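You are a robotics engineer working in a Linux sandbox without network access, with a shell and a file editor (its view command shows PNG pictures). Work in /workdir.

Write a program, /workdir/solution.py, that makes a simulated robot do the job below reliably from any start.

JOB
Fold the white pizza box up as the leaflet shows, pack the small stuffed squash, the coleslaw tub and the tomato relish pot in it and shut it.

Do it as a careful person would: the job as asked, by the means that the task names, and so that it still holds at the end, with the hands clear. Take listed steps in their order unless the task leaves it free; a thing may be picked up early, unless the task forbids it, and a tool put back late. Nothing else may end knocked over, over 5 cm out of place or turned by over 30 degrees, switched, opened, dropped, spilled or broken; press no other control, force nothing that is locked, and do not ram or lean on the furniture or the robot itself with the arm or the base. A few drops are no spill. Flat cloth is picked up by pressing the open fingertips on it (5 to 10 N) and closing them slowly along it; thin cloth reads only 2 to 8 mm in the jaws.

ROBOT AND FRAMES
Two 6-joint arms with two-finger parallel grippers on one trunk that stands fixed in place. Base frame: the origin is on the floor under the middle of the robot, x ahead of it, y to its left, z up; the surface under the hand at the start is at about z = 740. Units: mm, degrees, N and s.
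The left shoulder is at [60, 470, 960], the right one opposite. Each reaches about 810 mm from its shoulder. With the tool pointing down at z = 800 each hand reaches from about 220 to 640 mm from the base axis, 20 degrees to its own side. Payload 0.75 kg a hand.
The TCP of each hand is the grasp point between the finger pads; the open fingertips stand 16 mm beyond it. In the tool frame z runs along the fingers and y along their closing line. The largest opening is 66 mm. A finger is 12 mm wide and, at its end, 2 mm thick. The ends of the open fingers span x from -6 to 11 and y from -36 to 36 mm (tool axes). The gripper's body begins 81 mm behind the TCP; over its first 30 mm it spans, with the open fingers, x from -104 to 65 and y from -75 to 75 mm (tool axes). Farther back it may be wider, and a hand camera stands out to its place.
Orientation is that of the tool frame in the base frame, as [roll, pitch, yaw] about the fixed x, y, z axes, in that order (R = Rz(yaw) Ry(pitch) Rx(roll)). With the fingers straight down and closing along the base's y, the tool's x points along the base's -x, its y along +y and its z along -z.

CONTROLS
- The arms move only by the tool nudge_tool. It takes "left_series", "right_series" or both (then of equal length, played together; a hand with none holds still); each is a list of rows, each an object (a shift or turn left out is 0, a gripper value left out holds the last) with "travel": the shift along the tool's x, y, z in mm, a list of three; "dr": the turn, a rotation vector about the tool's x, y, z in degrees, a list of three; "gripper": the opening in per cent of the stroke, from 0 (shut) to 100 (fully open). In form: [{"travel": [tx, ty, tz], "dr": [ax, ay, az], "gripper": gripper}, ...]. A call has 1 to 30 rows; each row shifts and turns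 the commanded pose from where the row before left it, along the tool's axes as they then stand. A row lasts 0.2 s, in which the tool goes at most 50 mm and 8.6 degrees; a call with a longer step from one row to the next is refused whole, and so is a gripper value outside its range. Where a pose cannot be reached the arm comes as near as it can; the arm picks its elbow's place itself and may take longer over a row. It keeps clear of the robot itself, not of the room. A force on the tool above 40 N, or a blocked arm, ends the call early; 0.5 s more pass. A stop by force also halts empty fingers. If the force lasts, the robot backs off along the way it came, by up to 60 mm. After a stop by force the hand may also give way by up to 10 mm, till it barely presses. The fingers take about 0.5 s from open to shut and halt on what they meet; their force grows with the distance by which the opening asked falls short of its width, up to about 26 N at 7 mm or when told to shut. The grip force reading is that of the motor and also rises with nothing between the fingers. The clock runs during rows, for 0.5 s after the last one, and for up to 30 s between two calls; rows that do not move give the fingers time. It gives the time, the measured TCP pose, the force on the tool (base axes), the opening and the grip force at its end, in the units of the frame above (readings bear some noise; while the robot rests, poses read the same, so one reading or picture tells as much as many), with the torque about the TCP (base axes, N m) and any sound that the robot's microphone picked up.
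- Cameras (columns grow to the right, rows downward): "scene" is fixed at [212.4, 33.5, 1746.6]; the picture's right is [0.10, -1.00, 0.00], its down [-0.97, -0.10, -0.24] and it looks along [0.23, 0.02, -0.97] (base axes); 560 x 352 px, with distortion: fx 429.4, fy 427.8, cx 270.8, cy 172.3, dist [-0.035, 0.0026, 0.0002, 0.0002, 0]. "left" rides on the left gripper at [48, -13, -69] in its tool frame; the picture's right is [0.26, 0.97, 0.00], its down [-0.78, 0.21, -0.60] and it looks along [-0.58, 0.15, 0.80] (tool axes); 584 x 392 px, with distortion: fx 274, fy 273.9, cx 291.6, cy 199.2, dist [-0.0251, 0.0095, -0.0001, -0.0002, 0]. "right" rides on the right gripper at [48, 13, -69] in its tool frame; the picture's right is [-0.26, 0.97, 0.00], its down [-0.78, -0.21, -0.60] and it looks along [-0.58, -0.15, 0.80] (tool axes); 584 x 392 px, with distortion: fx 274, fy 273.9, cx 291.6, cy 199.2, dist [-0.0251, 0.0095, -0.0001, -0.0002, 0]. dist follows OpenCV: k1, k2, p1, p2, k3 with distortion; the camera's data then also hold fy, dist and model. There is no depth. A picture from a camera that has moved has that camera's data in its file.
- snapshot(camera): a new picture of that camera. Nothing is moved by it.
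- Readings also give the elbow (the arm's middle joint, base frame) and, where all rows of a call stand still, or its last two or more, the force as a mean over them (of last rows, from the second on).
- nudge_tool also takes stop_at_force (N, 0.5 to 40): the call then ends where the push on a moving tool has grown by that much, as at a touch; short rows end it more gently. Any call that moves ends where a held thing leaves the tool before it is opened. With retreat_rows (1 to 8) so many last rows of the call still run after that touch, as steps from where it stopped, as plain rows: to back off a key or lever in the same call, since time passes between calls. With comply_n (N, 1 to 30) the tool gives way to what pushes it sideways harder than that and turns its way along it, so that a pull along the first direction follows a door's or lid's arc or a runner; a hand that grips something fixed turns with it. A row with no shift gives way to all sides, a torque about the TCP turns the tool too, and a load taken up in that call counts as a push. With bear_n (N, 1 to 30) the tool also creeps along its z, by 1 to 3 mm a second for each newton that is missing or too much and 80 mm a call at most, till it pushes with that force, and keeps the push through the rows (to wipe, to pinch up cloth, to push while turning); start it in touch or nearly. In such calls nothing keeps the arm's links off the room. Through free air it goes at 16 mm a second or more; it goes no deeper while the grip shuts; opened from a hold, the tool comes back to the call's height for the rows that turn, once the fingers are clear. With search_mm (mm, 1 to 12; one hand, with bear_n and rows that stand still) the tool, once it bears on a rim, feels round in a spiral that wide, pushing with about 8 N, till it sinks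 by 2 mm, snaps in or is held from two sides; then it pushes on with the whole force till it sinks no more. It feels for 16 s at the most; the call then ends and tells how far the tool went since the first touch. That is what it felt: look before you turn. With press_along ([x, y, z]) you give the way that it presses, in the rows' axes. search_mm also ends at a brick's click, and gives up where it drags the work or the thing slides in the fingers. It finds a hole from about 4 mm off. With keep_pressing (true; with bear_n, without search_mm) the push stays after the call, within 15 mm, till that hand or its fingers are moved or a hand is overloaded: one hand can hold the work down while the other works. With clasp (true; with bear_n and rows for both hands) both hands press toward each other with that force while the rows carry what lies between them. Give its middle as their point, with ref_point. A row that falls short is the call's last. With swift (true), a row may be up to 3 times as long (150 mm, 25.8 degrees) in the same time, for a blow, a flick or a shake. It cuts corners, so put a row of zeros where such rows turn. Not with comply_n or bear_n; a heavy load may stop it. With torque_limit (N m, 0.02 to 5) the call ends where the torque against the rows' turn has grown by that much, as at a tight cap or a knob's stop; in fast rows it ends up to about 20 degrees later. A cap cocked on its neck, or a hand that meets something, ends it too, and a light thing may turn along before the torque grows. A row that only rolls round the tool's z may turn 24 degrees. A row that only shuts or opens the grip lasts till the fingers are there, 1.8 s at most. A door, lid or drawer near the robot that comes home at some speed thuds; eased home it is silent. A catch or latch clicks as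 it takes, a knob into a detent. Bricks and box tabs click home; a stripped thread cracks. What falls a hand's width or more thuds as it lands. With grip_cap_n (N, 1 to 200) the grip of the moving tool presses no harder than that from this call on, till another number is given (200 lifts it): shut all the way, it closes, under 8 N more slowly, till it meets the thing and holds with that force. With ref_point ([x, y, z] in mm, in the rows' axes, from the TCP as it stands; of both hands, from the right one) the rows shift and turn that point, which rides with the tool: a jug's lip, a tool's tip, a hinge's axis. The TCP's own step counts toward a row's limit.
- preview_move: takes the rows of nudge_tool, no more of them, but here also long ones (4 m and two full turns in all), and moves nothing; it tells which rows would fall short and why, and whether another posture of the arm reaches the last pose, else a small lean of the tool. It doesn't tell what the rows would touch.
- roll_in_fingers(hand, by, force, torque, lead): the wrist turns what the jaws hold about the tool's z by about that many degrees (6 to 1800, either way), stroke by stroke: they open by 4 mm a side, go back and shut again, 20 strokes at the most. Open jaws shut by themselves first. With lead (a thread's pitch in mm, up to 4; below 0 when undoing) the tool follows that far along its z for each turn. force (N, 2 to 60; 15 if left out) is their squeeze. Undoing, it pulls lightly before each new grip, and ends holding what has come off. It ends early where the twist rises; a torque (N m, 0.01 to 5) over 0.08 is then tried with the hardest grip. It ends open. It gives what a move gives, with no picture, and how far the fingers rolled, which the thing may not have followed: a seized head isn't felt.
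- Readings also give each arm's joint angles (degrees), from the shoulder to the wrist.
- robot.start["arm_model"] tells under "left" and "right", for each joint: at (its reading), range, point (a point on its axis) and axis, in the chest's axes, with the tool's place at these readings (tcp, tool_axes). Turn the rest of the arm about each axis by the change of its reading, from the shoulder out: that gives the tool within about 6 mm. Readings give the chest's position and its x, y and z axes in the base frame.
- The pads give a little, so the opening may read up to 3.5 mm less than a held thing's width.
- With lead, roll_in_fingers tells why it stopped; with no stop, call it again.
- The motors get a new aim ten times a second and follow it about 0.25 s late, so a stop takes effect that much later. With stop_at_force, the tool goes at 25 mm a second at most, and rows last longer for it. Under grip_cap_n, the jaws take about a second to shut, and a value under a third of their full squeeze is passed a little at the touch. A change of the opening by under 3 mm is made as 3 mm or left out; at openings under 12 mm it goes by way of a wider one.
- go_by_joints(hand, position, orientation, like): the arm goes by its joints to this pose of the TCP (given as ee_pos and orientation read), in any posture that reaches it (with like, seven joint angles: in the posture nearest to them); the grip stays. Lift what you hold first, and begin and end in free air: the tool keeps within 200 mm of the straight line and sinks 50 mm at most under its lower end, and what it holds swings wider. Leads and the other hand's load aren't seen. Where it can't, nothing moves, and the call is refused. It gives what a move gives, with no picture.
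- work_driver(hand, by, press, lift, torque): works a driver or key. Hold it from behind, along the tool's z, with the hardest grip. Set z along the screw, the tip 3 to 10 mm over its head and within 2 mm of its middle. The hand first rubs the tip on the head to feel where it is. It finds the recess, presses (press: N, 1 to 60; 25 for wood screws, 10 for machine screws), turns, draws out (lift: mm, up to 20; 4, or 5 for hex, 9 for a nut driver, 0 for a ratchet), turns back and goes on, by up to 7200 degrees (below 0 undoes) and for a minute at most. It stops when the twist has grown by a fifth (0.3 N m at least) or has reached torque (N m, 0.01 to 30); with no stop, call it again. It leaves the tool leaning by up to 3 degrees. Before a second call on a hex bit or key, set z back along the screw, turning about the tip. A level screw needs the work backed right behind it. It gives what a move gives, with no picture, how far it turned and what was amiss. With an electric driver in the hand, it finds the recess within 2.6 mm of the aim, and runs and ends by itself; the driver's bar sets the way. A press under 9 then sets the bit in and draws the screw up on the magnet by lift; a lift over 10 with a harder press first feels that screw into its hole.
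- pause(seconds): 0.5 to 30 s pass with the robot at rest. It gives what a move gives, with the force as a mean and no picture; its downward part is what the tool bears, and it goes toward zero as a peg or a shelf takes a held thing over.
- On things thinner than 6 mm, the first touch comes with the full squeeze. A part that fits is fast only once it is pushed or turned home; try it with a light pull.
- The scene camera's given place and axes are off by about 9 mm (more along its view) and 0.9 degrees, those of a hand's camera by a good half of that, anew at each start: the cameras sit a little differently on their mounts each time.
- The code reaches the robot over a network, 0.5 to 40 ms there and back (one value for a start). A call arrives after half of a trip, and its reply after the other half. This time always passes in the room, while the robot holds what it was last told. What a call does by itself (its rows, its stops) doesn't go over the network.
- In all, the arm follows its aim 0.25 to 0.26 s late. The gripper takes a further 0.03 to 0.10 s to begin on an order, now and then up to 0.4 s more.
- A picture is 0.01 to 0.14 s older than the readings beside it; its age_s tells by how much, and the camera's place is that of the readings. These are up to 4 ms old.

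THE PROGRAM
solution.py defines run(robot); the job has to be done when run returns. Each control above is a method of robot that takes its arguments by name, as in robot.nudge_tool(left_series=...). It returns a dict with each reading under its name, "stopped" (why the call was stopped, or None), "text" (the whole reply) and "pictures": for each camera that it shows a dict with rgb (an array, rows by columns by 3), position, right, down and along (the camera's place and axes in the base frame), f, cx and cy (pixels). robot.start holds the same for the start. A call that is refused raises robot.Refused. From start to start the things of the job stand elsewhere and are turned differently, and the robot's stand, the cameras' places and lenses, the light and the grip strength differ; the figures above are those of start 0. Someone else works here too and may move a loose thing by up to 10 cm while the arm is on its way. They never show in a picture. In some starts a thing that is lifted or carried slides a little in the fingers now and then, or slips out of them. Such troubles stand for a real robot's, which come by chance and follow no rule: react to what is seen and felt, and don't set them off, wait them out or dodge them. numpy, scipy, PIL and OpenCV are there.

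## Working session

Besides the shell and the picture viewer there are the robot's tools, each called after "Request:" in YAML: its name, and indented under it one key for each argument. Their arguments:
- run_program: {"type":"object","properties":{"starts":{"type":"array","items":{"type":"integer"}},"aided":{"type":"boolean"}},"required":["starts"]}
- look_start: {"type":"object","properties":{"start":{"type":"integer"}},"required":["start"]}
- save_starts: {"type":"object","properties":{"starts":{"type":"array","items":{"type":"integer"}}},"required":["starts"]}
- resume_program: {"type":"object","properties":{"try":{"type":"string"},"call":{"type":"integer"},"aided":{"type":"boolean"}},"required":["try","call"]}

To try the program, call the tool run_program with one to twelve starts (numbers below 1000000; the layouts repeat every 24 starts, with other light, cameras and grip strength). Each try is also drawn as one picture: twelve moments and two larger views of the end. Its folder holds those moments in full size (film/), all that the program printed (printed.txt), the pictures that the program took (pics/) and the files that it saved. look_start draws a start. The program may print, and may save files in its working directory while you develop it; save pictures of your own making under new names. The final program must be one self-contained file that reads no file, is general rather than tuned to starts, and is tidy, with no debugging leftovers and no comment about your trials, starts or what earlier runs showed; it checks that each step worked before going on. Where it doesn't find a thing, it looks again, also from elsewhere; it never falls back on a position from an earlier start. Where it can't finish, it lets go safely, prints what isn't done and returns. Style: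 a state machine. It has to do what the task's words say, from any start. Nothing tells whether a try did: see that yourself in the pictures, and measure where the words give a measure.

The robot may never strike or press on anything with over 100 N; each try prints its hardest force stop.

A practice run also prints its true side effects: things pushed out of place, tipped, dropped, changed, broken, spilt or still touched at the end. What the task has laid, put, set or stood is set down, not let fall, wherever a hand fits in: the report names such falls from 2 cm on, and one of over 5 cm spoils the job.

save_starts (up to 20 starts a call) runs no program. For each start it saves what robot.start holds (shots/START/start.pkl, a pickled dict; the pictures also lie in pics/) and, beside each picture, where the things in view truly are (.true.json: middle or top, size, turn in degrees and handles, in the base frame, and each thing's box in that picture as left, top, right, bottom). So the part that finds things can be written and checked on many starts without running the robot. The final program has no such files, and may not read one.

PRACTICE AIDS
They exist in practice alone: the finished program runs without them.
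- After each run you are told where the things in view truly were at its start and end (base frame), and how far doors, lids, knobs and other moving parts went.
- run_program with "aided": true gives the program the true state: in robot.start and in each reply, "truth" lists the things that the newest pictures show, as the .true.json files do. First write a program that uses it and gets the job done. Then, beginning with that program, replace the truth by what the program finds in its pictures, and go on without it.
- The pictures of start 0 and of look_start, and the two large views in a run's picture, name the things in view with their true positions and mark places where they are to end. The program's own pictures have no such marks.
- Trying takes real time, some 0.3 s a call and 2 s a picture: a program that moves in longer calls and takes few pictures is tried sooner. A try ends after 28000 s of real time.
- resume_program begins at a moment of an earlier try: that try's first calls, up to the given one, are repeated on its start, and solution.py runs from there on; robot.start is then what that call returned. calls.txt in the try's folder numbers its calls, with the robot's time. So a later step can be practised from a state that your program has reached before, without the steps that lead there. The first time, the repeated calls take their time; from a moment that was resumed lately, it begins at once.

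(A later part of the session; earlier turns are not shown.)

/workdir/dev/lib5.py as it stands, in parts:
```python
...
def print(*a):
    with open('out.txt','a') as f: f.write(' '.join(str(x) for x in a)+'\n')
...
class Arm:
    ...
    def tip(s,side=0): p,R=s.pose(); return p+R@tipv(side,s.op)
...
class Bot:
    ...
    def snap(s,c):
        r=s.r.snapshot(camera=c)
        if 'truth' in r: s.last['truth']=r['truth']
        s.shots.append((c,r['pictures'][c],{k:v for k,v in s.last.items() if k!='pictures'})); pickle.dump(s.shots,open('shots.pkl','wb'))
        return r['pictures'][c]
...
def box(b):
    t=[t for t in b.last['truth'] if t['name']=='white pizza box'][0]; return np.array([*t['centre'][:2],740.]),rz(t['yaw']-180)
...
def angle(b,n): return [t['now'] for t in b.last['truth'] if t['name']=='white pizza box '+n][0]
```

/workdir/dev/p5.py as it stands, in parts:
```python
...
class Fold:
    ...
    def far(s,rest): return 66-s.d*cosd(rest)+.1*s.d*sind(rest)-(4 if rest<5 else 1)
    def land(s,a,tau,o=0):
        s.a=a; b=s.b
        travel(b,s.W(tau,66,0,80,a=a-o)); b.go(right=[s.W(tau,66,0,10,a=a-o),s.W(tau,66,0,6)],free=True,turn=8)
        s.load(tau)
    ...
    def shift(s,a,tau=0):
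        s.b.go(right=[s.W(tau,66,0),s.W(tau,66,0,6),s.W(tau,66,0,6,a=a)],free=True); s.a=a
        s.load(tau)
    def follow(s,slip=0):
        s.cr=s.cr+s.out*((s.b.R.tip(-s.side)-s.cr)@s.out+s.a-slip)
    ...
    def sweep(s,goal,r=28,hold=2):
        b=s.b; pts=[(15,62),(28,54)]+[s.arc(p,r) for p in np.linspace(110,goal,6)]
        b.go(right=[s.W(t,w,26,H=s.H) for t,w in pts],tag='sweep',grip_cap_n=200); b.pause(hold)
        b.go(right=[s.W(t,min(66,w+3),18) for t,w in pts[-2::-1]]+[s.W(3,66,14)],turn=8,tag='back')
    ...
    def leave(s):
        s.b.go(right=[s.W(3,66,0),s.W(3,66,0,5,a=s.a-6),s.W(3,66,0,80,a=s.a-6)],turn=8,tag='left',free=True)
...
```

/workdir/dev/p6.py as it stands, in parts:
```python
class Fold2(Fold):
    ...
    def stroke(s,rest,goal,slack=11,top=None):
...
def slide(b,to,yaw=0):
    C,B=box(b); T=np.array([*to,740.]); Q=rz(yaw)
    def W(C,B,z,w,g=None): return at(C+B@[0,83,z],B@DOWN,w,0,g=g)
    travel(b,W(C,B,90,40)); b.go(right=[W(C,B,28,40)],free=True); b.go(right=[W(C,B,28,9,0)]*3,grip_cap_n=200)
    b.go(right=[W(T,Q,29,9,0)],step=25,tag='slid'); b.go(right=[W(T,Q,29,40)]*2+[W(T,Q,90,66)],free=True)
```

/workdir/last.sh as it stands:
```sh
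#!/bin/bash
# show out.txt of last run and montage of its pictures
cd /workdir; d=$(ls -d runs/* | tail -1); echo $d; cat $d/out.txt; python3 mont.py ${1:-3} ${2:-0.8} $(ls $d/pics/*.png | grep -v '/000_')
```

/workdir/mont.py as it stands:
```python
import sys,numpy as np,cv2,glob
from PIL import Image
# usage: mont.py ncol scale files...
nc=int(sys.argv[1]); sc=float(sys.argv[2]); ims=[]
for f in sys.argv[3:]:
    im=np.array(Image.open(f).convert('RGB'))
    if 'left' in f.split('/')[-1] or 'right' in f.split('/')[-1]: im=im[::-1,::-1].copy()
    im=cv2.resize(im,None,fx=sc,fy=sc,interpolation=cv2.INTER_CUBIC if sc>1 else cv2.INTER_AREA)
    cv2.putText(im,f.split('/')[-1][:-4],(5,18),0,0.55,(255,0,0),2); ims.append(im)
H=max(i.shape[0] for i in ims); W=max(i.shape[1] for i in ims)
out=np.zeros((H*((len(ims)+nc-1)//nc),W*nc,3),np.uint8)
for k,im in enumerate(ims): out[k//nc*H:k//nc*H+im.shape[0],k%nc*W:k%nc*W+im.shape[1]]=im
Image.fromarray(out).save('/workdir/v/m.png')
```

Request:
resume_program:
  try: "runs/055_start12"
  call: 190
  aided: true

```text
start 12: the program ran to its end; ended at 455 s after 54 calls; force stops 0; side effects: none; picture: runs/058_start12/film.png
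truly, at the start (base frame, mm): white pizza box middle [422.0, -164.0, 741.0], turned -180.0 degrees; small stuffed squash middle [593.0, 152.0, 768.0], turned -86.0 degrees; white pizza box inside top [422.0, -165.0, 743.0], turned -180.0 degrees; coleslaw tub middle [473.0, 145.0, 769.0], turned -86.0 degrees; tomato relish pot middle [396.0, 140.0, 765.0], turned -86.0 degrees; cherry cheese board middle [518.0, 147.0, 745.0], turned -86.0 degrees; white pizza box right side middle [296.0, -164.0, 741.0], turned to -0.0 degrees (shut 90.0, open 0.0); white pizza box back wall middle [422.0, -275.0, 741.0], turned to -0.0 degrees (shut 90.0, open 0.0); white pizza box front wall middle [422.0, -53.0, 741.0], turned to -0.0 degrees (shut 90.0, open 0.0); white pizza box right back ear middle [296.0, -275.0, 741.0], turned to 0.0 degrees (shut 90.0, open 0.0); white pizza box right front ear middle [296.0, -52.0, 741.0], turned to -0.0 degrees (shut 90.0, open 0.0); white pizza box wall top middle [421.0, -25.0, 741.0], turned to -0.0 degrees (shut 90.0, open 0.0); white pizza box left side middle [548.0, -163.0, 741.0], turned to 0.0 degrees (shut 90.0, open 0.0); white pizza box inner wall middle [421.0, 3.0, 741.0], turned to -0.0 degrees (shut 90.0, open 0.0); white pizza box left back ear middle [548.0, -274.0, 741.0], turned to 0.0 degrees (shut 90.0, open 0.0); white pizza box left front ear middle [548.0, -51.0, 741.0], turned to -0.0 degrees (shut 90.0, open 0.0)
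truly, at the end (base frame, mm): white pizza box middle [381.0, -100.0, 742.0], turned 174.0 degrees; small stuffed squash middle [593.0, 152.0, 768.0], turned -86.0 degrees; white pizza box inside top [381.0, -102.0, 743.0], turned 174.0 degrees; coleslaw tub middle [473.0, 145.0, 769.0], turned -86.0 degrees; tomato relish pot middle [396.0, 140.0, 765.0], turned -86.0 degrees; white pizza box lid flap middle [351.0, -405.0, 760.0], turned to 69.0 degrees (shut 90.0, open 0.0); white pizza box lid middle [360.0, -317.0, 741.0], turned to 0.0 degrees (shut 90.0, open 0.0); white pizza box right lid wing middle [252.0, -309.0, 757.0], turned to 54.6 degrees (shut 90.0, open 0.0); white pizza box left lid wing middle [473.0, -331.0, 751.0], turned to 28.9 degrees (shut 90.0, open 0.0); white pizza box back wall middle [370.0, -211.0, 742.0], turned to -0.0 degrees (shut 90.0, open 0.0); white pizza box right back ear middle [294.0, -189.0, 766.0], turned to 60.9 degrees (shut 90.0, open 0.0); white pizza box left back ear middle [449.0, -203.0, 766.0], turned to 63.5 degrees (shut 90.0, open 0.0); cherry cheese board middle [518.0, 147.0, 745.0], turned -86.0 degrees; white pizza box wall top middle [389.0, -17.0, 791.0], turned to 82.0 degrees (shut 90.0, open 0.0); white pizza box inner wall middle [389.0, -21.0, 767.0], turned to 97.1 degrees (shut 90.0, open 0.0); white pizza box right side middle [280.0, -90.0, 766.0], turned to 88.8 degrees (shut 90.0, open 0.0)
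truly, parts that move: white pizza box right side turns from 90 (shut) to 0 (open) degrees: -0 at the start, -0 to 88.8 on the way, 88.8 at the end; white pizza box back wall turns from 90 (shut) to 0 (open) degrees: -0 at the start, -0.3 to -0 on the way, -0 at the end; white pizza box front wall turns from 90 (shut) to 0 (open) degrees: -0 at the start, -0 to 89.6 on the way, 89.5 at the end; white pizza box right back ear turns from 90 (shut) to 0 (open) degrees: 0 at the start, 0 to 61.1 on the way, 60.9 at the end; white pizza box right front ear turns from 90 (shut) to 0 (open) degrees: -0 at the start, -0 to -0 on the way, -0 at the end; white pizza box wall top turns from 90 (shut) to 0 (open) degrees: -0 at the start, -0 to 82 on the way, 82 at the end; white pizza box left side turns from 90 (shut) to 0 (open) degrees: 0 at the start, 0 to 89.9 on the way, 89.8 at the end; white pizza box inner wall turns from 90 (shut) to 0 (open) degrees: -0 at the start, -0 to 97.2 on the way, 97.1 at the end
```

```bash
cd /workdir; ./last.sh 2 1.0 | cut -c1-260
```

```text
runs/058_start12
slid r e [4.7 -1.8 -1.7] tips [404.7 -14.5 767.3] [404.6 -23.1 767.3] F [-4.6 -9.2 5.8] op 8.6 23.0 wt=82 fw=90 ls=90 rs=89 lbe=64 rbe=61 rlw=55 box 401,-104,742 -1 0
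rock 739.751960528355 742.5903577569534 -2.464063360307855
load r e [-3.6 -0.8 0.0] tips [468.5 -337.0 742.6] [533.1 -338.3 739.8] F [1.8 -1.0 27.7] op 64.7 0.1 iw=97 box 400,-103,742 -1 0
grip r e [-1.9 -0.9 -0.0] tips [468.3 -337.0 742.5] [532.7 -338.3 739.9] F [9.6 2.5 25.5] op 64.4 9.9 box 400,-103,742 -1 0
stroke r e [-3.7 0.5 1.0] tips [466.2 -335.6 743.0] [527.2 -336.9 757.6] F [3.8 1.9 29.3] op 62.8 10.6 llw=26 box 399,-104,742 -2 0
stroke r e [-8.6 1.0 -1.7] tips [467.1 -335.5 743.6] [507.8 -335.7 765.0] F [2.3 1.9 17.2] op 46.0 0.1 llw=20 box 396,-104,742 -2 0
stroke r e [-7.3 3.9 -1.4] tips [466.2 -332.5 743.8] [498.8 -332.7 774.1] F [2.4 4.0 27.1] op 44.5 0.1 box 396,-104,742 -2 0
back 66 r e [-4.1 -0.8 -0.2] tips [467.5 -337.9 742.4] [533.4 -337.5 742.5] F [-7.3 -1.9 26.0] op 65.9 0.7 box 396,-105,742 -2 0
touch r e [-1.0 -1.2 0.3] tips [451.4 -337.1 742.9] [516.9 -338.3 742.9] F [4.6 0.1 16.7] op 65.5 0.1 box 393,-104,742 -3 0
load r e [-1.0 -1.3 -0.2] tips [451.4 -337.2 742.7] [516.9 -338.4 742.7] F [9.1 0.0 28.2] op 65.5 0.1 box 393,-104,742 -3 0
grip r e [-1.3 -1.3 -0.2] tips [451.2 -337.1 742.7] [516.2 -338.5 742.7] F [11.8 2.1 26.0] op 65.1 11.1 box 393,-104,742 -3 0
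stroke r e [-2.6 -0.5 0.7] tips [448.3 -336.3 743.2] [508.7 -337.7 755.2] F [4.0 0.7 23.4] op 61.6 11.8 llw=41 box 392,-104,742 -3 0
stroke r e [-3.0 -0.5 -0.4] tips [451.9 -336.5 743.3] [495.0 -337.3 761.4] F [-0.2 0.9 27.8] op 46.8 6.3 llw=54 box 386,-104,742 -4 0
stroke r e [-2.0 -0.1 0.7] tips [451.6 -336.0 744.5] [484.9 -336.8 766.3] F [9.1 2.8 16.4] op 39.8 6.3 llw=64 box 383,-104,742 -5 0
back 102 r e [-1.6 -4.2 -0.5] tips [450.6 -340.2 742.4] [516.5 -341.3 742.4] F [-3.3 -2.4 21.6] op 65.9 0.2 llw=29 box 378,-104,742 -6 0
left r e [-2.2 1.5 -3.5] tips [455.9 -334.4 819.6] [521.7 -335.9 822.7] F [0.7 0.4 -2.0] op 65.9 0.1 box 379,-104,742 -6 0
rock 739.9200049489918 743.0106266096919 -2.6830238974216503
load r e [-0.3 -0.7 -0.0] tips [350.0 -380.7 742.7] [342.5 -445.7 740.2] F [4.0 -0.9 20.3] op 65.5 0.1 box 379,-104,742 -6 0
grip r e [-0.6 -0.1 -0.2] tips [349.6 -380.9 742.7] [342.7 -440.1 740.0] F [2.9 -1.8 19.9] op 59.7 11.4 box 379,-105,742 -6 0
stroke r e [1.3 -0.4 0.5] tips [351.7 -380.8 743.5] [345.1 -437.0 756.8] F [-3.6 -2.8 31.4] op 58.1 11.1 lf=24 box 379,-104,742 -6 0
stroke r e [2.3 -1.4 0.7] tips [352.3 -383.4 744.6] [347.2 -428.4 769.9] F [-1.2 -2.3 26.9] op 51.9 7.4 lf=45 box 379,-104,742 -6 0
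stroke r e [2.4 -4.7 -0.4] tips [352.0 -387.3 744.7] [348.9 -418.9 776.8] F [0.8 -3.1 23.4] op 45.2 2.8 lf=60 box 379,-104,742 -6 0
back 66 r e [-0.9 -8.7 0.6] tips [348.6 -389.5 743.0] [342.7 -453.6 744.2] F [-2.6 -6.3 18.3] op 64.4 0.1 lf=28 box 379,-105,742 -6 0
touch r e [2.0 -1.2 -0.2] tips [352.6 -375.7 742.7] [345.9 -440.9 742.8] F [3.2 -0.5 25.3] op 65.5 0.0 box 381,-103,742 -6 0
load r e [1.9 -1.2 0.0] tips [352.6 -375.7 742.6] [345.7 -440.8 742.7] F [5.7 -1.1 30.0] op 65.5 0.1 box 381,-103,742 -6 0
grip r e [1.4 2.1 0.2] tips [352.0 -375.6 742.8] [345.4 -433.8 742.9] F [6.7 0.0 21.1] op 58.5 9.3 box 381,-103,742 -6 0
stroke r e [3.0 -0.1 0.9] tips [353.8 -376.1 744.0] [348.1 -426.1 758.1] F [3.6 -2.4 24.1] op 52.3 7.5 lf=54 box 381,-103,742 -6 0
stroke r e [3.1 -3.2 0.7] tips [353.4 -380.6 745.0] [350.5 -409.8 763.5] F [4.6 -0.2 20.4] op 34.7 1.4 lf=90 box 380,-103,742 -6 0
stroke r e [2.2 -3.8 -2.0] tips [352.3 -381.7 744.6] [351.7 -388.7 752.4] F [3.8 -0.8 18.6] op 10.5 0.1 lf=136 box 380,-104,742 -6 0
close r e [2.2 -6.1 0.8] tips [352.5 -381.5 744.4] [351.4 -395.2 759.9] F [5.5 -0.5 13.8] op 20.7 0.1 lf=120 box 380,-104,742 -6 0
back 137 r e [-1.5 -8.8 0.7] tips [348.5 -383.9 742.9] [342.5 -448.3 744.0] F [-1.4 -4.6 15.6] op 64.7 0.1 lf=69 box 380,-103,742 -6 0
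touch r e [0.5 -1.5 0.1] tips [351.3 -368.6 742.7] [345.6 -434.3 742.9] F [1.6 -0.6 25.1] op 65.9 0.1 box 381,-102,742 -5 0
load r e [0.4 -1.5 0.0] tips [351.3 -368.8 742.6] [345.4 -434.0 742.8] F [3.3 -1.2 29.5] op 65.5 0.1 box 381,-102,742 -5 0
sweep r e [-2.1 -6.9 0.8] tips [349.0 -373.9 743.4] [347.1 -396.6 746.8] F [5.7 -1.1 11.8] op 23.0 2.2 lf=99 box 381,-101,742 -6 0
pause box 381,-101,742 -6 0
back r e [-2.4 -6.1 1.2] tips [348.2 -373.8 743.5] [342.7 -438.5 747.8] F [1.2 -0.8 8.0] op 65.1 0.0 lf=69 box 381,-101,742 -6 0
left r e [-3.3 -2.7 1.5] tips [346.9 -376.0 824.1] [340.9 -441.1 827.7] F [-0.6 -0.5 -2.6] op 65.5 0.1 box 381,-100,742 -6 0
```

```bash
cd /workdir
cat >> dev/p6.py <<'E'
def over(b,name,cr,out,d,goal):
    C,B=box(b); L=Fold2(b,C+B@[*cr,1.4],B@[*out,0],d,H=2); L.cap=11
    for i in range(4):
        rest=angle(b,name); C,B=box(b); L.cr=np.r_[(C+B@[*cr,0])[:2],L.cr[2]]; A=min(L.far(rest)-2,48)
        if i: L.shift(A)
        else: L.land(A,0,6)
        C,B=box(b); L.a=(C+B@[*cr,0]-b.R.tip(-L.side))@L.out; L.follow(0); print('a',L.a,rest)
        if rest>52: L.sweep(goal,27,8); break
        L.stroke(rest,125)
    L.leave(); b.snap('right')
E
cat > dev/e39.py <<'E'
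def main(b):
    b.snap('scene'); slide(b,(425,-115),4); b.snap('scene')
    over(b,'right lid wing',(-97.3,-232),(-1,0),40.2,170)
    over(b,'left lid wing',(97.3,-232),(1,0),40.2,170)
    over(b,'lid flap',(0,-298.7),(0,-1),40.5,178)
E
tail -1 runs/058_start12/calls.txt; cat dev/lib5.py dev/p3.py dev/p5.py dev/p6.py dev/e39.py > solution.py
```

```text
244 455.4 s snapshot
```

Request:
resume_program:
  try: "runs/058_start12"
  call: 244
  aided: true

```text
start 12: the program ran to its end; ended at 550 s after 43 calls; force stops 1, the hardest at 40 N; side effects: none; picture: runs/059_start12/film.png
truly, at the start (base frame, mm): white pizza box middle [422.0, -164.0, 741.0], turned -180.0 degrees; small stuffed squash middle [593.0, 152.0, 768.0], turned -86.0 degrees; white pizza box inside top [422.0, -165.0, 743.0], turned -180.0 degrees; coleslaw tub middle [473.0, 145.0, 769.0], turned -86.0 degrees; tomato relish pot middle [396.0, 140.0, 765.0], turned -86.0 degrees; cherry cheese board middle [518.0, 147.0, 745.0], turned -86.0 degrees; white pizza box right side middle [296.0, -164.0, 741.0], turned to -0.0 degrees (shut 90.0, open 0.0); white pizza box back wall middle [422.0, -275.0, 741.0], turned to -0.0 degrees (shut 90.0, open 0.0); white pizza box front wall middle [422.0, -53.0, 741.0], turned to -0.0 degrees (shut 90.0, open 0.0); white pizza box right back ear middle [296.0, -275.0, 741.0], turned to 0.0 degrees (shut 90.0, open 0.0); white pizza box right front ear middle [296.0, -52.0, 741.0], turned to -0.0 degrees (shut 90.0, open 0.0); white pizza box wall top middle [421.0, -25.0, 741.0], turned to -0.0 degrees (shut 90.0, open 0.0); white pizza box left side middle [548.0, -163.0, 741.0], turned to 0.0 degrees (shut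 90.0, open 0.0); white pizza box inner wall middle [421.0, 3.0, 741.0], turned to -0.0 degrees (shut 90.0, open 0.0); white pizza box left back ear middle [548.0, -274.0, 741.0], turned to 0.0 degrees (shut 90.0, open 0.0); white pizza box left front ear middle [548.0, -51.0, 741.0], turned to -0.0 degrees (shut 90.0, open 0.0)
truly, at the end (base frame, mm): white pizza box middle [406.0, -114.0, 742.0], turned 174.0 degrees; small stuffed squash middle [593.0, 152.0, 768.0], turned -86.0 degrees; white pizza box inside top [406.0, -116.0, 743.0], turned 174.0 degrees; coleslaw tub middle [473.0, 145.0, 769.0], turned -86.0 degrees; tomato relish pot middle [396.0, 140.0, 765.0], turned -86.0 degrees; white pizza box lid flap middle [373.0, -406.0, 761.0], turned to 102.9 degrees (shut 90.0, open 0.0); white pizza box lid middle [381.0, -330.0, 741.0], turned to 0.0 degrees (shut 90.0, open 0.0); white pizza box right lid wing middle [287.0, -323.0, 760.0], turned to 97.7 degrees (shut 90.0, open 0.0); white pizza box left lid wing middle [485.0, -345.0, 759.0], turned to 66.9 degrees (shut 90.0, open 0.0); white pizza box back wall middle [393.0, -225.0, 742.0], turned to -0.0 degrees (shut 90.0, open 0.0); white pizza box left back ear middle [471.0, -218.0, 766.0], turned to 63.4 degrees (shut 90.0, open 0.0); white pizza box right back ear middle [317.0, -201.0, 766.0], turned to 60.8 degrees (shut 90.0, open 0.0); cherry cheese board middle [518.0, 147.0, 745.0], turned -86.0 degrees; white pizza box wall top middle [415.0, -31.0, 791.0], turned to 83.2 degrees (shut 90.0, open 0.0); white pizza box front wall middle [416.0, -28.0, 766.0], turned to 89.4 degrees (shut 90.0, open 0.0); white pizza box left side middle [507.0, -126.0, 766.0], turned to 89.7 degrees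 (shut 90.0, open 0.0)
truly, parts that move: white pizza box right side turns from 90 (shut) to 0 (open) degrees: -0 at the start, -0 to 88.8 on the way, 88.8 at the end; white pizza box back wall turns from 90 (shut) to 0 (open) degrees: -0 at the start, -0.4 to -0 on the way, -0 at the end; white pizza box front wall turns from 90 (shut) to 0 (open) degrees: -0 at the start, -0 to 89.6 on the way, 89.4 at the end; white pizza box right back ear turns from 90 (shut) to 0 (open) degrees: 0 at the start, 0 to 61.1 on the way, 60.8 at the end; white pizza box right front ear turns from 90 (shut) to 0 (open) degrees: -0 at the start, -0 to -0 on the way, -0 at the end; white pizza box wall top turns from 90 (shut) to 0 (open) degrees: -0 at the start, -0 to 83.2 on the way, 83.2 at the end; white pizza box left side turns from 90 (shut) to 0 (open) degrees: 0 at the start, 0 to 89.9 on the way, 89.7 at the end; white pizza box inner wall turns from 90 (shut) to 0 (open) degrees: -0 at the start, -0 to 97.7 on the way, 95.9 at the end
```

```bash
cd /workdir; ./last.sh 2 1.0 | cut -c1-200
```

```text
runs/059_start12
slid r e [5.1 -5.0 -1.1] tips [424.1 -32.9 767.9] [424.5 -41.4 767.9] F [-4.4 -5.3 0.8] op 8.6 23.2 wt=83 iw=98 ls=90 rs=89 lbe=64 rbe=61 llw=29 rlw=55 box 427,-122,742 3 0
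touch r e [-1.0 -0.4 -0.1] tips [318.0 -360.3 742.6] [383.9 -357.1 742.8] F [1.0 0.6 12.5] op 65.9 0.6 lf=69 iw=96 box 427,-122,742 3 0
load r e [-0.2 -0.4 -0.5] tips [319.3 -360.2 742.1] [384.3 -357.1 742.4] F [-4.5 -0.7 29.5] op 65.1 0.0 box 427,-122,742 3 0
a 42.345443613133234 54.6
sweep r e [-1.4 -2.6 -0.2] tips [366.4 -359.9 748.4] [382.9 -359.2 742.5] F [0.8 -0.5 18.6] op 17.6 1.0 rlw=164 box 427,-122,742 3 0
pause box 427,-121,742 3 0
back r e [-1.7 -0.2 0.2] tips [317.0 -359.6 746.7] [382.0 -357.2 742.7] F [-0.6 0.1 10.7] op 65.1 0.1 rlw=98 box 427,-121,742 3 0
left r e [-1.3 1.7 -2.3] tips [311.3 -358.6 823.7] [377.1 -355.1 820.7] F [0.2 0.7 -1.7] op 65.9 0.0 box 428,-121,742 3 0
touch r e [0.2 -0.8 -0.1] tips [508.0 -349.8 742.7] [573.4 -346.6 742.7] F [5.5 0.8 19.9] op 65.5 0.1 box 428,-121,742 3 0
load r e [0.3 -0.9 -0.2] tips [508.1 -349.9 742.5] [573.5 -346.7 742.5] F [10.6 1.8 30.6] op 65.5 0.1 box 428,-121,742 3 0
a 29.270528657676614 28.9
grip r e [0.6 -0.8 0.0] tips [507.7 -349.9 742.7] [572.7 -346.6 742.7] F [14.2 3.1 21.4] op 65.1 11.4 box 428,-121,742 3 0
stroke r e [-5.6 -1.0 -0.5] tips [505.3 -350.1 743.2] [552.0 -347.5 755.8] F [4.4 1.1 20.0] op 48.4 6.4 llw=57 box 419,-121,742 2 0
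stroke r e [-2.3 1.8 0.4] tips [507.7 -347.1 744.3] [540.0 -345.5 763.9] F [6.5 1.7 15.8] op 37.8 6.5 llw=81 box 419,-121,742 2 0
stroke r e [-6.2 3.4 -3.7] tips [505.6 -345.4 743.1] [515.6 -344.9 753.5] F [-0.2 4.6 25.5] op 14.4 0.0 llw=129 box 419,-122,742 2 0
close r e [-3.5 3.7 -1.1] tips [505.8 -345.4 742.8] [522.5 -344.3 760.8] F [-4.5 1.0 28.4] op 24.6 0.0 llw=115 box 419,-122,742 2 0
back 137 r e [-0.6 -0.6 1.4] tips [508.3 -350.3 742.7] [574.0 -345.6 745.5] F [-2.1 -0.9 22.0] op 65.9 0.1 llw=66 box 419,-122,742 2 0
touch r e [-3.6 -0.6 0.3] tips [473.0 -353.7 742.7] [538.8 -350.2 743.3] F [3.0 -0.5 23.1] op 65.9 0.0 box 415,-121,742 1 0
load r e [-4.1 -0.7 0.1] tips [473.1 -353.7 742.5] [537.7 -350.3 743.0] F [6.1 0.2 28.0] op 64.7 0.1 box 415,-121,742 1 0
a 43.34913095443499 65.5
STOP stopped in row 11 (right hand): the force on the tool passed its limit at 40 N (the readings are from after the stop); the commanded pose is now the measured one []
sweep r e [0.0 0.0 0.0] tips [477.8 -349.4 744.2] [500.9 -348.1 763.8] F [-0.6 0.1 4.5] op 30.4 0.2 llw=124 box 416,-122,742 0 0 stopped in row 11 (right hand): the force on the tool passed its limit 
pause llw=73 box 407,-115,742 -6 0
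back r e [-0.6 -1.3 1.6] tips [473.8 -354.5 743.0] [538.1 -350.9 749.1] F [2.4 -1.3 13.9] op 64.7 0.0 llw=67 box 406,-115,742 -7 0
left r e [-7.0 -2.5 -2.2] tips [472.4 -355.1 819.7] [538.1 -352.2 824.8] F [-1.3 0.5 -2.4] op 65.9 0.0 box 406,-115,742 -7 0
touch r e [6.3 2.2 -0.2] tips [381.6 -361.6 742.7] [374.1 -427.1 742.5] F [-1.9 -1.0 21.0] op 65.9 0.2 box 406,-115,742 -7 0
load r e [6.2 2.4 -0.2] tips [381.6 -361.6 742.6] [373.9 -426.6 742.3] F [1.1 -3.3 25.3] op 65.5 0.0 box 406,-115,742 -7 0
a 50.97238378310083 68.7
sweep r e [5.2 -2.4 1.1] tips [381.2 -363.4 743.6] [378.3 -387.4 745.8] F [4.6 -1.5 12.8] op 24.2 2.0 lf=172 box 406,-115,742 -7 0
pause box 406,-115,742 -7 0
back r e [5.0 -2.5 0.9] tips [380.6 -364.2 743.3] [373.1 -428.4 747.4] F [0.6 -1.6 7.8] op 64.7 0.1 lf=103 box 406,-115,741 -7 0
left r e [2.1 -0.6 3.9] tips [377.6 -367.7 826.5] [369.1 -432.5 830.0] F [0.1 0.6 -3.0] op 65.5 0.0 fw=89 box 406,-114,742 -6 0
```

```bash
cd /workdir && ls && ls dev && tail -3 runs/059_start12/calls.txt && wc -l dev/lib5.py dev/p3.py dev/p5.py dev/p6.py && cat dev/lib5.py
```

```text
dev
last.sh
mont.py
pics
runs
shots
solution.py
src
start0
v
dry.py
e1.py
e10.py
e11.py
e12.py
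e13.py
e14.py
e15.py
e16.py
e17.py
e18.py
e19.py
e2.py
e20.py
e21.py
e22.py
e23.py
e24.py
e25.py
e26.py
e27.py
e28.py
e29.py
e3.py
e30.py
e31.py
e32.py
e33.py
e34.py
e35.py
e36.py
e37.py
e38.py
e39.py
e4.py
e5.py
e6.py
e7.py
e8.py
e9.py
fing.py
fing2.py
flat.py
flatfit.pkl
fr.py
ik.py
kfit.py
kfit2.py
kfit3.py
kin.py
lag.py
lib0.py
lib1.py
lib2.py
lib4.py
lib5.py
p3.py
p4.py
p5.py
p6.py
q2.py
rect.py
refine.py
stiff.py
tab.py
285 547.9 s nudge_tool
286 549.6 s nudge_tool
287 549.6 s snapshot
  132 dev/lib5.py
   66 dev/p3.py
   79 dev/p5.py
   42 dev/p6.py
  319 total
import numpy as np, cv2, json, pickle
from scipy.spatial.transform import Rotation as Rot
np.set_printoptions(precision=1,suppress=True,linewidth=200,formatter={'float':lambda v:'%.1f'%v})
def rpy(o): return Rot.from_euler('xyz',o,degrees=True).as_matrix()
def rv(v): return Rot.from_rotvec(np.array(v,float),degrees=True).as_matrix()
def rvec(R): return Rot.from_matrix(R).as_rotvec(degrees=True)
def unit(v): v=np.array(v,float); return v/np.linalg.norm(v)
def rx(a): a=np.radians(a); c,s=np.cos(a),np.sin(a); return np.array([[1,0,0],[0,c,-s],[0,s,c]])
def ry(a): a=np.radians(a); c,s=np.cos(a),np.sin(a); return np.array([[c,0,s],[0,1,0],[-s,0,c]])
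def rz(a): a=np.radians(a); c,s=np.cos(a),np.sin(a); return np.array([[c,-s,0],[s,c,0],[0,0,1]])
def frame(z,y):
    z=unit(z); y=np.array(y,float); y=unit(y-z*(y@z)); return np.column_stack([np.cross(y,z),y,z])
DOWN=frame([0,0,-1],[0,1,0])
def tipv(side,op): return np.array([4.6,side*op/2,14.6])
def print(*a):
    with open('out.txt','a') as f: f.write(' '.join(str(x) for x in a)+'\n')
L1,L2,L3,OFF=305.94,300.,200.,11.31
LO=np.array([-175,-104,2,-175,-105,-175.]); HI=np.array([175,70,178,175,126,175.])
PLAY=np.array([.14,.66,.4,.1,.2,.15])
def fk(h,q):
    s=1 if h=='right' else -1
    W=rz(s*q[0]); e=np.array([60,-470*s,960.])+W@ry(q[1]+OFF)@[0,0,L1]; F=W@ry(q[1]+q[2]); R=F@rz(s*q[3])@ry(q[4])@rz(s*q[5])
    return e+F@[0,0,L2]+L3*R[:,2],R
def ik(h,p,R):
    s=1 if h=='right' else -1
    w=p-L3*R[:,2]-[60,-470*s,960.]
    a=np.degrees(np.arctan2(w[1],w[0])); r=np.hypot(w[0],w[1]); d=np.linalg.norm(w)
    c=np.clip((d*d-L1*L1-L2*L2)/(2*L1*L2),-1,1); el=np.degrees(np.arccos(c))
    up=np.degrees(np.arctan2(r,w[2])-np.arctan2(L2*np.sqrt(1-c*c),L1+L2*c))
    M=(rz(a)@ry(up+el)).T@R
    return np.array([s*a,up-OFF,el+OFF,s*np.degrees(np.arctan2(M[1,2],M[0,2])),np.degrees(np.arccos(np.clip(M[2,2],-1,1))),s*np.degrees(np.arctan2(M[2,1],-M[2,0]))])
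SOFT=np.array([.8,.17,.3,.6,.25,1.5])
def jac(h,q):
    p,R=fk(h,q); J=[]
    for j in range(6):
        p2,R2=fk(h,q+np.eye(6)[j]*.01); J.append(np.r_[(p2-p)/1000,np.radians(rvec(R2@R.T))]/np.radians(.01))
    return np.array(J).T
class Abort(Exception): pass
class Arm:
    def __init__(s,h,rd):
        s.h=h; s.dp=np.zeros(3); s.dR=np.eye(3); s.play=np.zeros(6); s.bias=np.zeros(6); s.read(rd); s.sync()
    def read(s,rd):
        s.rp=np.array(rd[s.h+'_ee_pos']); s.rR=rpy(rd[s.h+'_orientation']); s.op=rd[s.h+'_opening']; s.F=np.array(rd[s.h+'_contact_force']); s.gf=rd[s.h+'_gripper_force']; s.q=ik(s.h,s.rp,s.rR)
    def sync(s): s.sent=(s.rp,s.rR); s.goal=s.pose(); s.qd=s.q; s.play=s.play*0; s.bias=np.zeros(6); s.gain=np.ones(6); s.trim=np.zeros(3); s.ff=0; s.push=np.zeros(3); s.width=s.grip=s.op
    def settle(s,V):
        """take the pose and push that are read as the aim"""
        s.goal=s.pose(); s.qd=s.q; s.push=np.array([0,0,-V]); s.bias=ik(s.h,*s.sent)-s.q-s.play-SOFT*(jac(s.h,s.q)[:3].T@s.push)
    def pose(s): return s.rp+s.dp,s.dR@s.rR
    def joints(s,p,R): return ik(s.h,p-s.dp,s.dR.T@R)
    def tip(s,side=0): p,R=s.pose(); return p+R@tipv(side,s.op)
    def rows(s,wps,step,turn,comp):
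        p,R=s.goal; sp,sR=s.sent; qd=s.qd; play=s.play; f=s.push; w=s.width; gs=s.grip; out=[]; due=gs
        for x in wps:
            if not isinstance(x,dict): x=dict(tip=(p if x[0] is None else np.array(x[0],float)),R=R if len(x)<2 or x[1] is None else x[1],w=x[2] if len(x)>2 else w,side=None,F=x[3] if len(x)>3 else f,g=None)
            off=(lambda w:tipv(x['side'],w)) if x['side'] is not None else (lambda w:np.zeros(3))
            t=p+R@off(w); d=rvec(R.T@x['R']); F=np.array(x['F'],float)
            n=max(1,int(np.ceil(max(np.linalg.norm(x['tip']-x['R']@off(x['w'])-p)/step,np.linalg.norm(d)/turn,np.linalg.norm(F-f)/7,abs(x['w']-w)/(11 if F.any() or f.any() else 66))-1e-6)))
            dt,df,dw=(x['tip']-t)/n,(F-f)/n,(x['w']-w)/n
            for i in range(n):
                R=R@rv(d/n); t=t+dt; f=f+df; w+=dw; p=t-R@off(w); q=s.joints(p,R)
                if np.any(q<LO+1) or np.any(q>HI-1) or q[2]<25 or q[4]<8: print('LIMIT',s.h,q,p); raise Abort
                if np.abs(f).max()>1e-6: ff=SOFT*(jac(s.h,q)[:3].T@(f+s.trim*min(1,np.linalg.norm(f)/14)))
                else: f=0*f; ff=0
                if comp: play=np.clip(play+1.5*(q-qd),-PLAY,PLAY)
                play=np.clip(play+1.5*(ff-s.ff),-PLAY,PLAY); s.ff=ff; qd=q; cp,cR=fk(s.h,q+ff+play+s.bias)
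                dr=rvec(sR.T@cR); dv=sR.T@(cp-sp); k=max(1,np.linalg.norm(dr)/8.5,np.linalg.norm(dv)/49)
                row={'travel':(dv/k).tolist(),'dr':(dr/k).tolist()}; sp,sR=sp+sR@dv/k,sR@rv(dr/k)
                if x['g'] is not None: due=x['g']
                if due>62.5: due=66
                if abs(due-gs)>=3: gs=due; row['gripper']=float(np.clip(gs/.66,0,100))
                due=w if x['g'] is None else x['g']
                out.append((row,(p,R),(sp,sR),qd,play,f,w,gs))
        if due>62.5: due=66
        if abs(due-gs)>=2 or due==66!=gs: out.append(({'travel':[0,0,0],'gripper':float(np.clip(due/.66,0,100))},*out[-1][1:-1],due))
        return out
class Bot:
    def __init__(s,robot):
        s.log=[]; s.seen={}; s.shots=[]; s.r=robot; s.last=robot.start; s.arms={h:Arm(h,s.last) for h in('left','right')}; s.L=s.arms['left']; s.R=s.arms['right']
        s.R.dp=np.array([.4,.6,-1.3]); s.R.dR=rv([1.1,.44,-2.36]); s.L.dp=np.array([0,0,-7.6]); s.R.sync(); s.L.sync()
    def take(s,rd):
        s.last=rd
        for a in s.arms.values(): a.read(rd)
        return rd
    def go(s,left=None,right=None,step=35,turn=6,tag=None,free=False,comp=True,**kw):
        ser={h:s.arms[h].rows(w,step,turn,comp) for h,w in(('left',left),('right',right)) if w}
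        n=max(len(v) for v in ser.values())
        for h,v in ser.items():
            while len(v)<n: v.append(({'travel':[0,0,0]},*v[-1][1:]))
        for i in range(0,n,30):
            s.take(s.r.nudge_tool(**{h+'_series':[x[0] for x in v[i:i+30]] for h,v in ser.items()},**kw))
            for h,v in ser.items(): a=s.arms[h]; a.goal,a.sent,a.qd,a.play,a.push,a.width,a.grip=v[min(i+29,n-1)][1:]
            if s.last['stopped'] or 'out of reach' in s.last['text']:
                print('STOP',s.last['stopped'],[l for l in s.last['text'].split('\n') if 'reach' in l])
                if not s.last['stopped']: raise Abort
                for h in ser: s.arms[h].sync()
                break
        extra=[l for l in s.last['text'].split('\n') if not l.startswith(('left_','right_','chest','time','truth','stops so')) and 'joints allow' not in l]
        if extra and tag is None: print(*extra)
        for h in ser:
            a=s.arms[h]
            s.log.append((h,tag,ik(h,*a.sent),a.q,a.F,s.last[h+'_moment'],a.play,a.bias)); pickle.dump(s.log,open('log.pkl','wb'))
            if free and not s.last['stopped'] and np.linalg.norm(a.F)<9:
                m=abs(a.play)>.95*PLAY; a.bias=a.bias+m*a.gain*(a.qd-a.q); a.gain=np.where(m,.6,a.gain)
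            if tag is not None: print(tag,h[0],'e',a.pose()[0]-a.goal[0],'tips',*([a.tip(1),a.tip(-1)] if a.op>3 else [a.tip()]),'F',a.F,'op',a.op,a.gf,s.tr(),*extra)
        return s.last
    def bear(s,wps,n=3,tag=None,**kw):
        """rows under load, in short calls, with the push trimmed by the reading"""
        a=s.R
        for i in range(0,len(wps),n):
            s.go(right=wps[i:i+n],tag=tag,**kw)
            if s.last['stopped']: return False
            e=a.push+a.F; e[2]+=4*(1-a.play[1]/PLAY[1])
            a.trim=np.clip(a.trim+np.array([.3,.3,.5])*e,[-5,-5,-8],[5,5,14])
        return True
    def tr(s):
        T={t['name'][16:]:t for t in s.last.get('truth',[]) if t['name'].startswith('white')}
        return ' '.join([f"{''.join(x[0] for x in n.split())}={T[n]['now']:.0f}" for n in T if abs(T[n].get('now',0)-s.seen.get(n,0))>=1.5 and s.seen.update({n:T[n]['now']}) is None]+([f"box {T['']['centre'][0]:.0f},{T['']['centre'][1]:.0f},{T['']['centre'][2]:.0f} {T['']['yaw']%360-180:.0f} {T['']['tilt']}"] if '' in T else []))
    def snap(s,c):
        r=s.r.snapshot(camera=c)
        if 'truth' in r: s.last['truth']=r['truth']
        s.shots.append((c,r['pictures'][c],{k:v for k,v in s.last.items() if k!='pictures'})); pickle.dump(s.shots,open('shots.pkl','wb'))
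        return r['pictures'][c]
    def pause(s,t): s.take(s.r.pause(seconds=t)); print('pause',s.tr())
def box(b):
    t=[t for t in b.last['truth'] if t['name']=='white pizza box'][0]; return np.array([*t['centre'][:2],740.]),rz(t['yaw']-180)
def lean(d,t):
    d=unit([d[0],d[1],0]); t=np.radians(t); return frame(d*np.sin(t)+[0,0,-np.cos(t)],np.cross([0,0,1],d))
def at(tip,R,op=0,side=0,F=(0,0,0),g=None): return dict(tip=np.array(tip,float),R=R,w=op,side=side,F=F,g=g)
def run(robot):
    try: main(Bot(robot))
    except Abort: pass
def angle(b,n): return [t['now'] for t in b.last['truth'] if t['name']=='white pizza box '+n][0]
```

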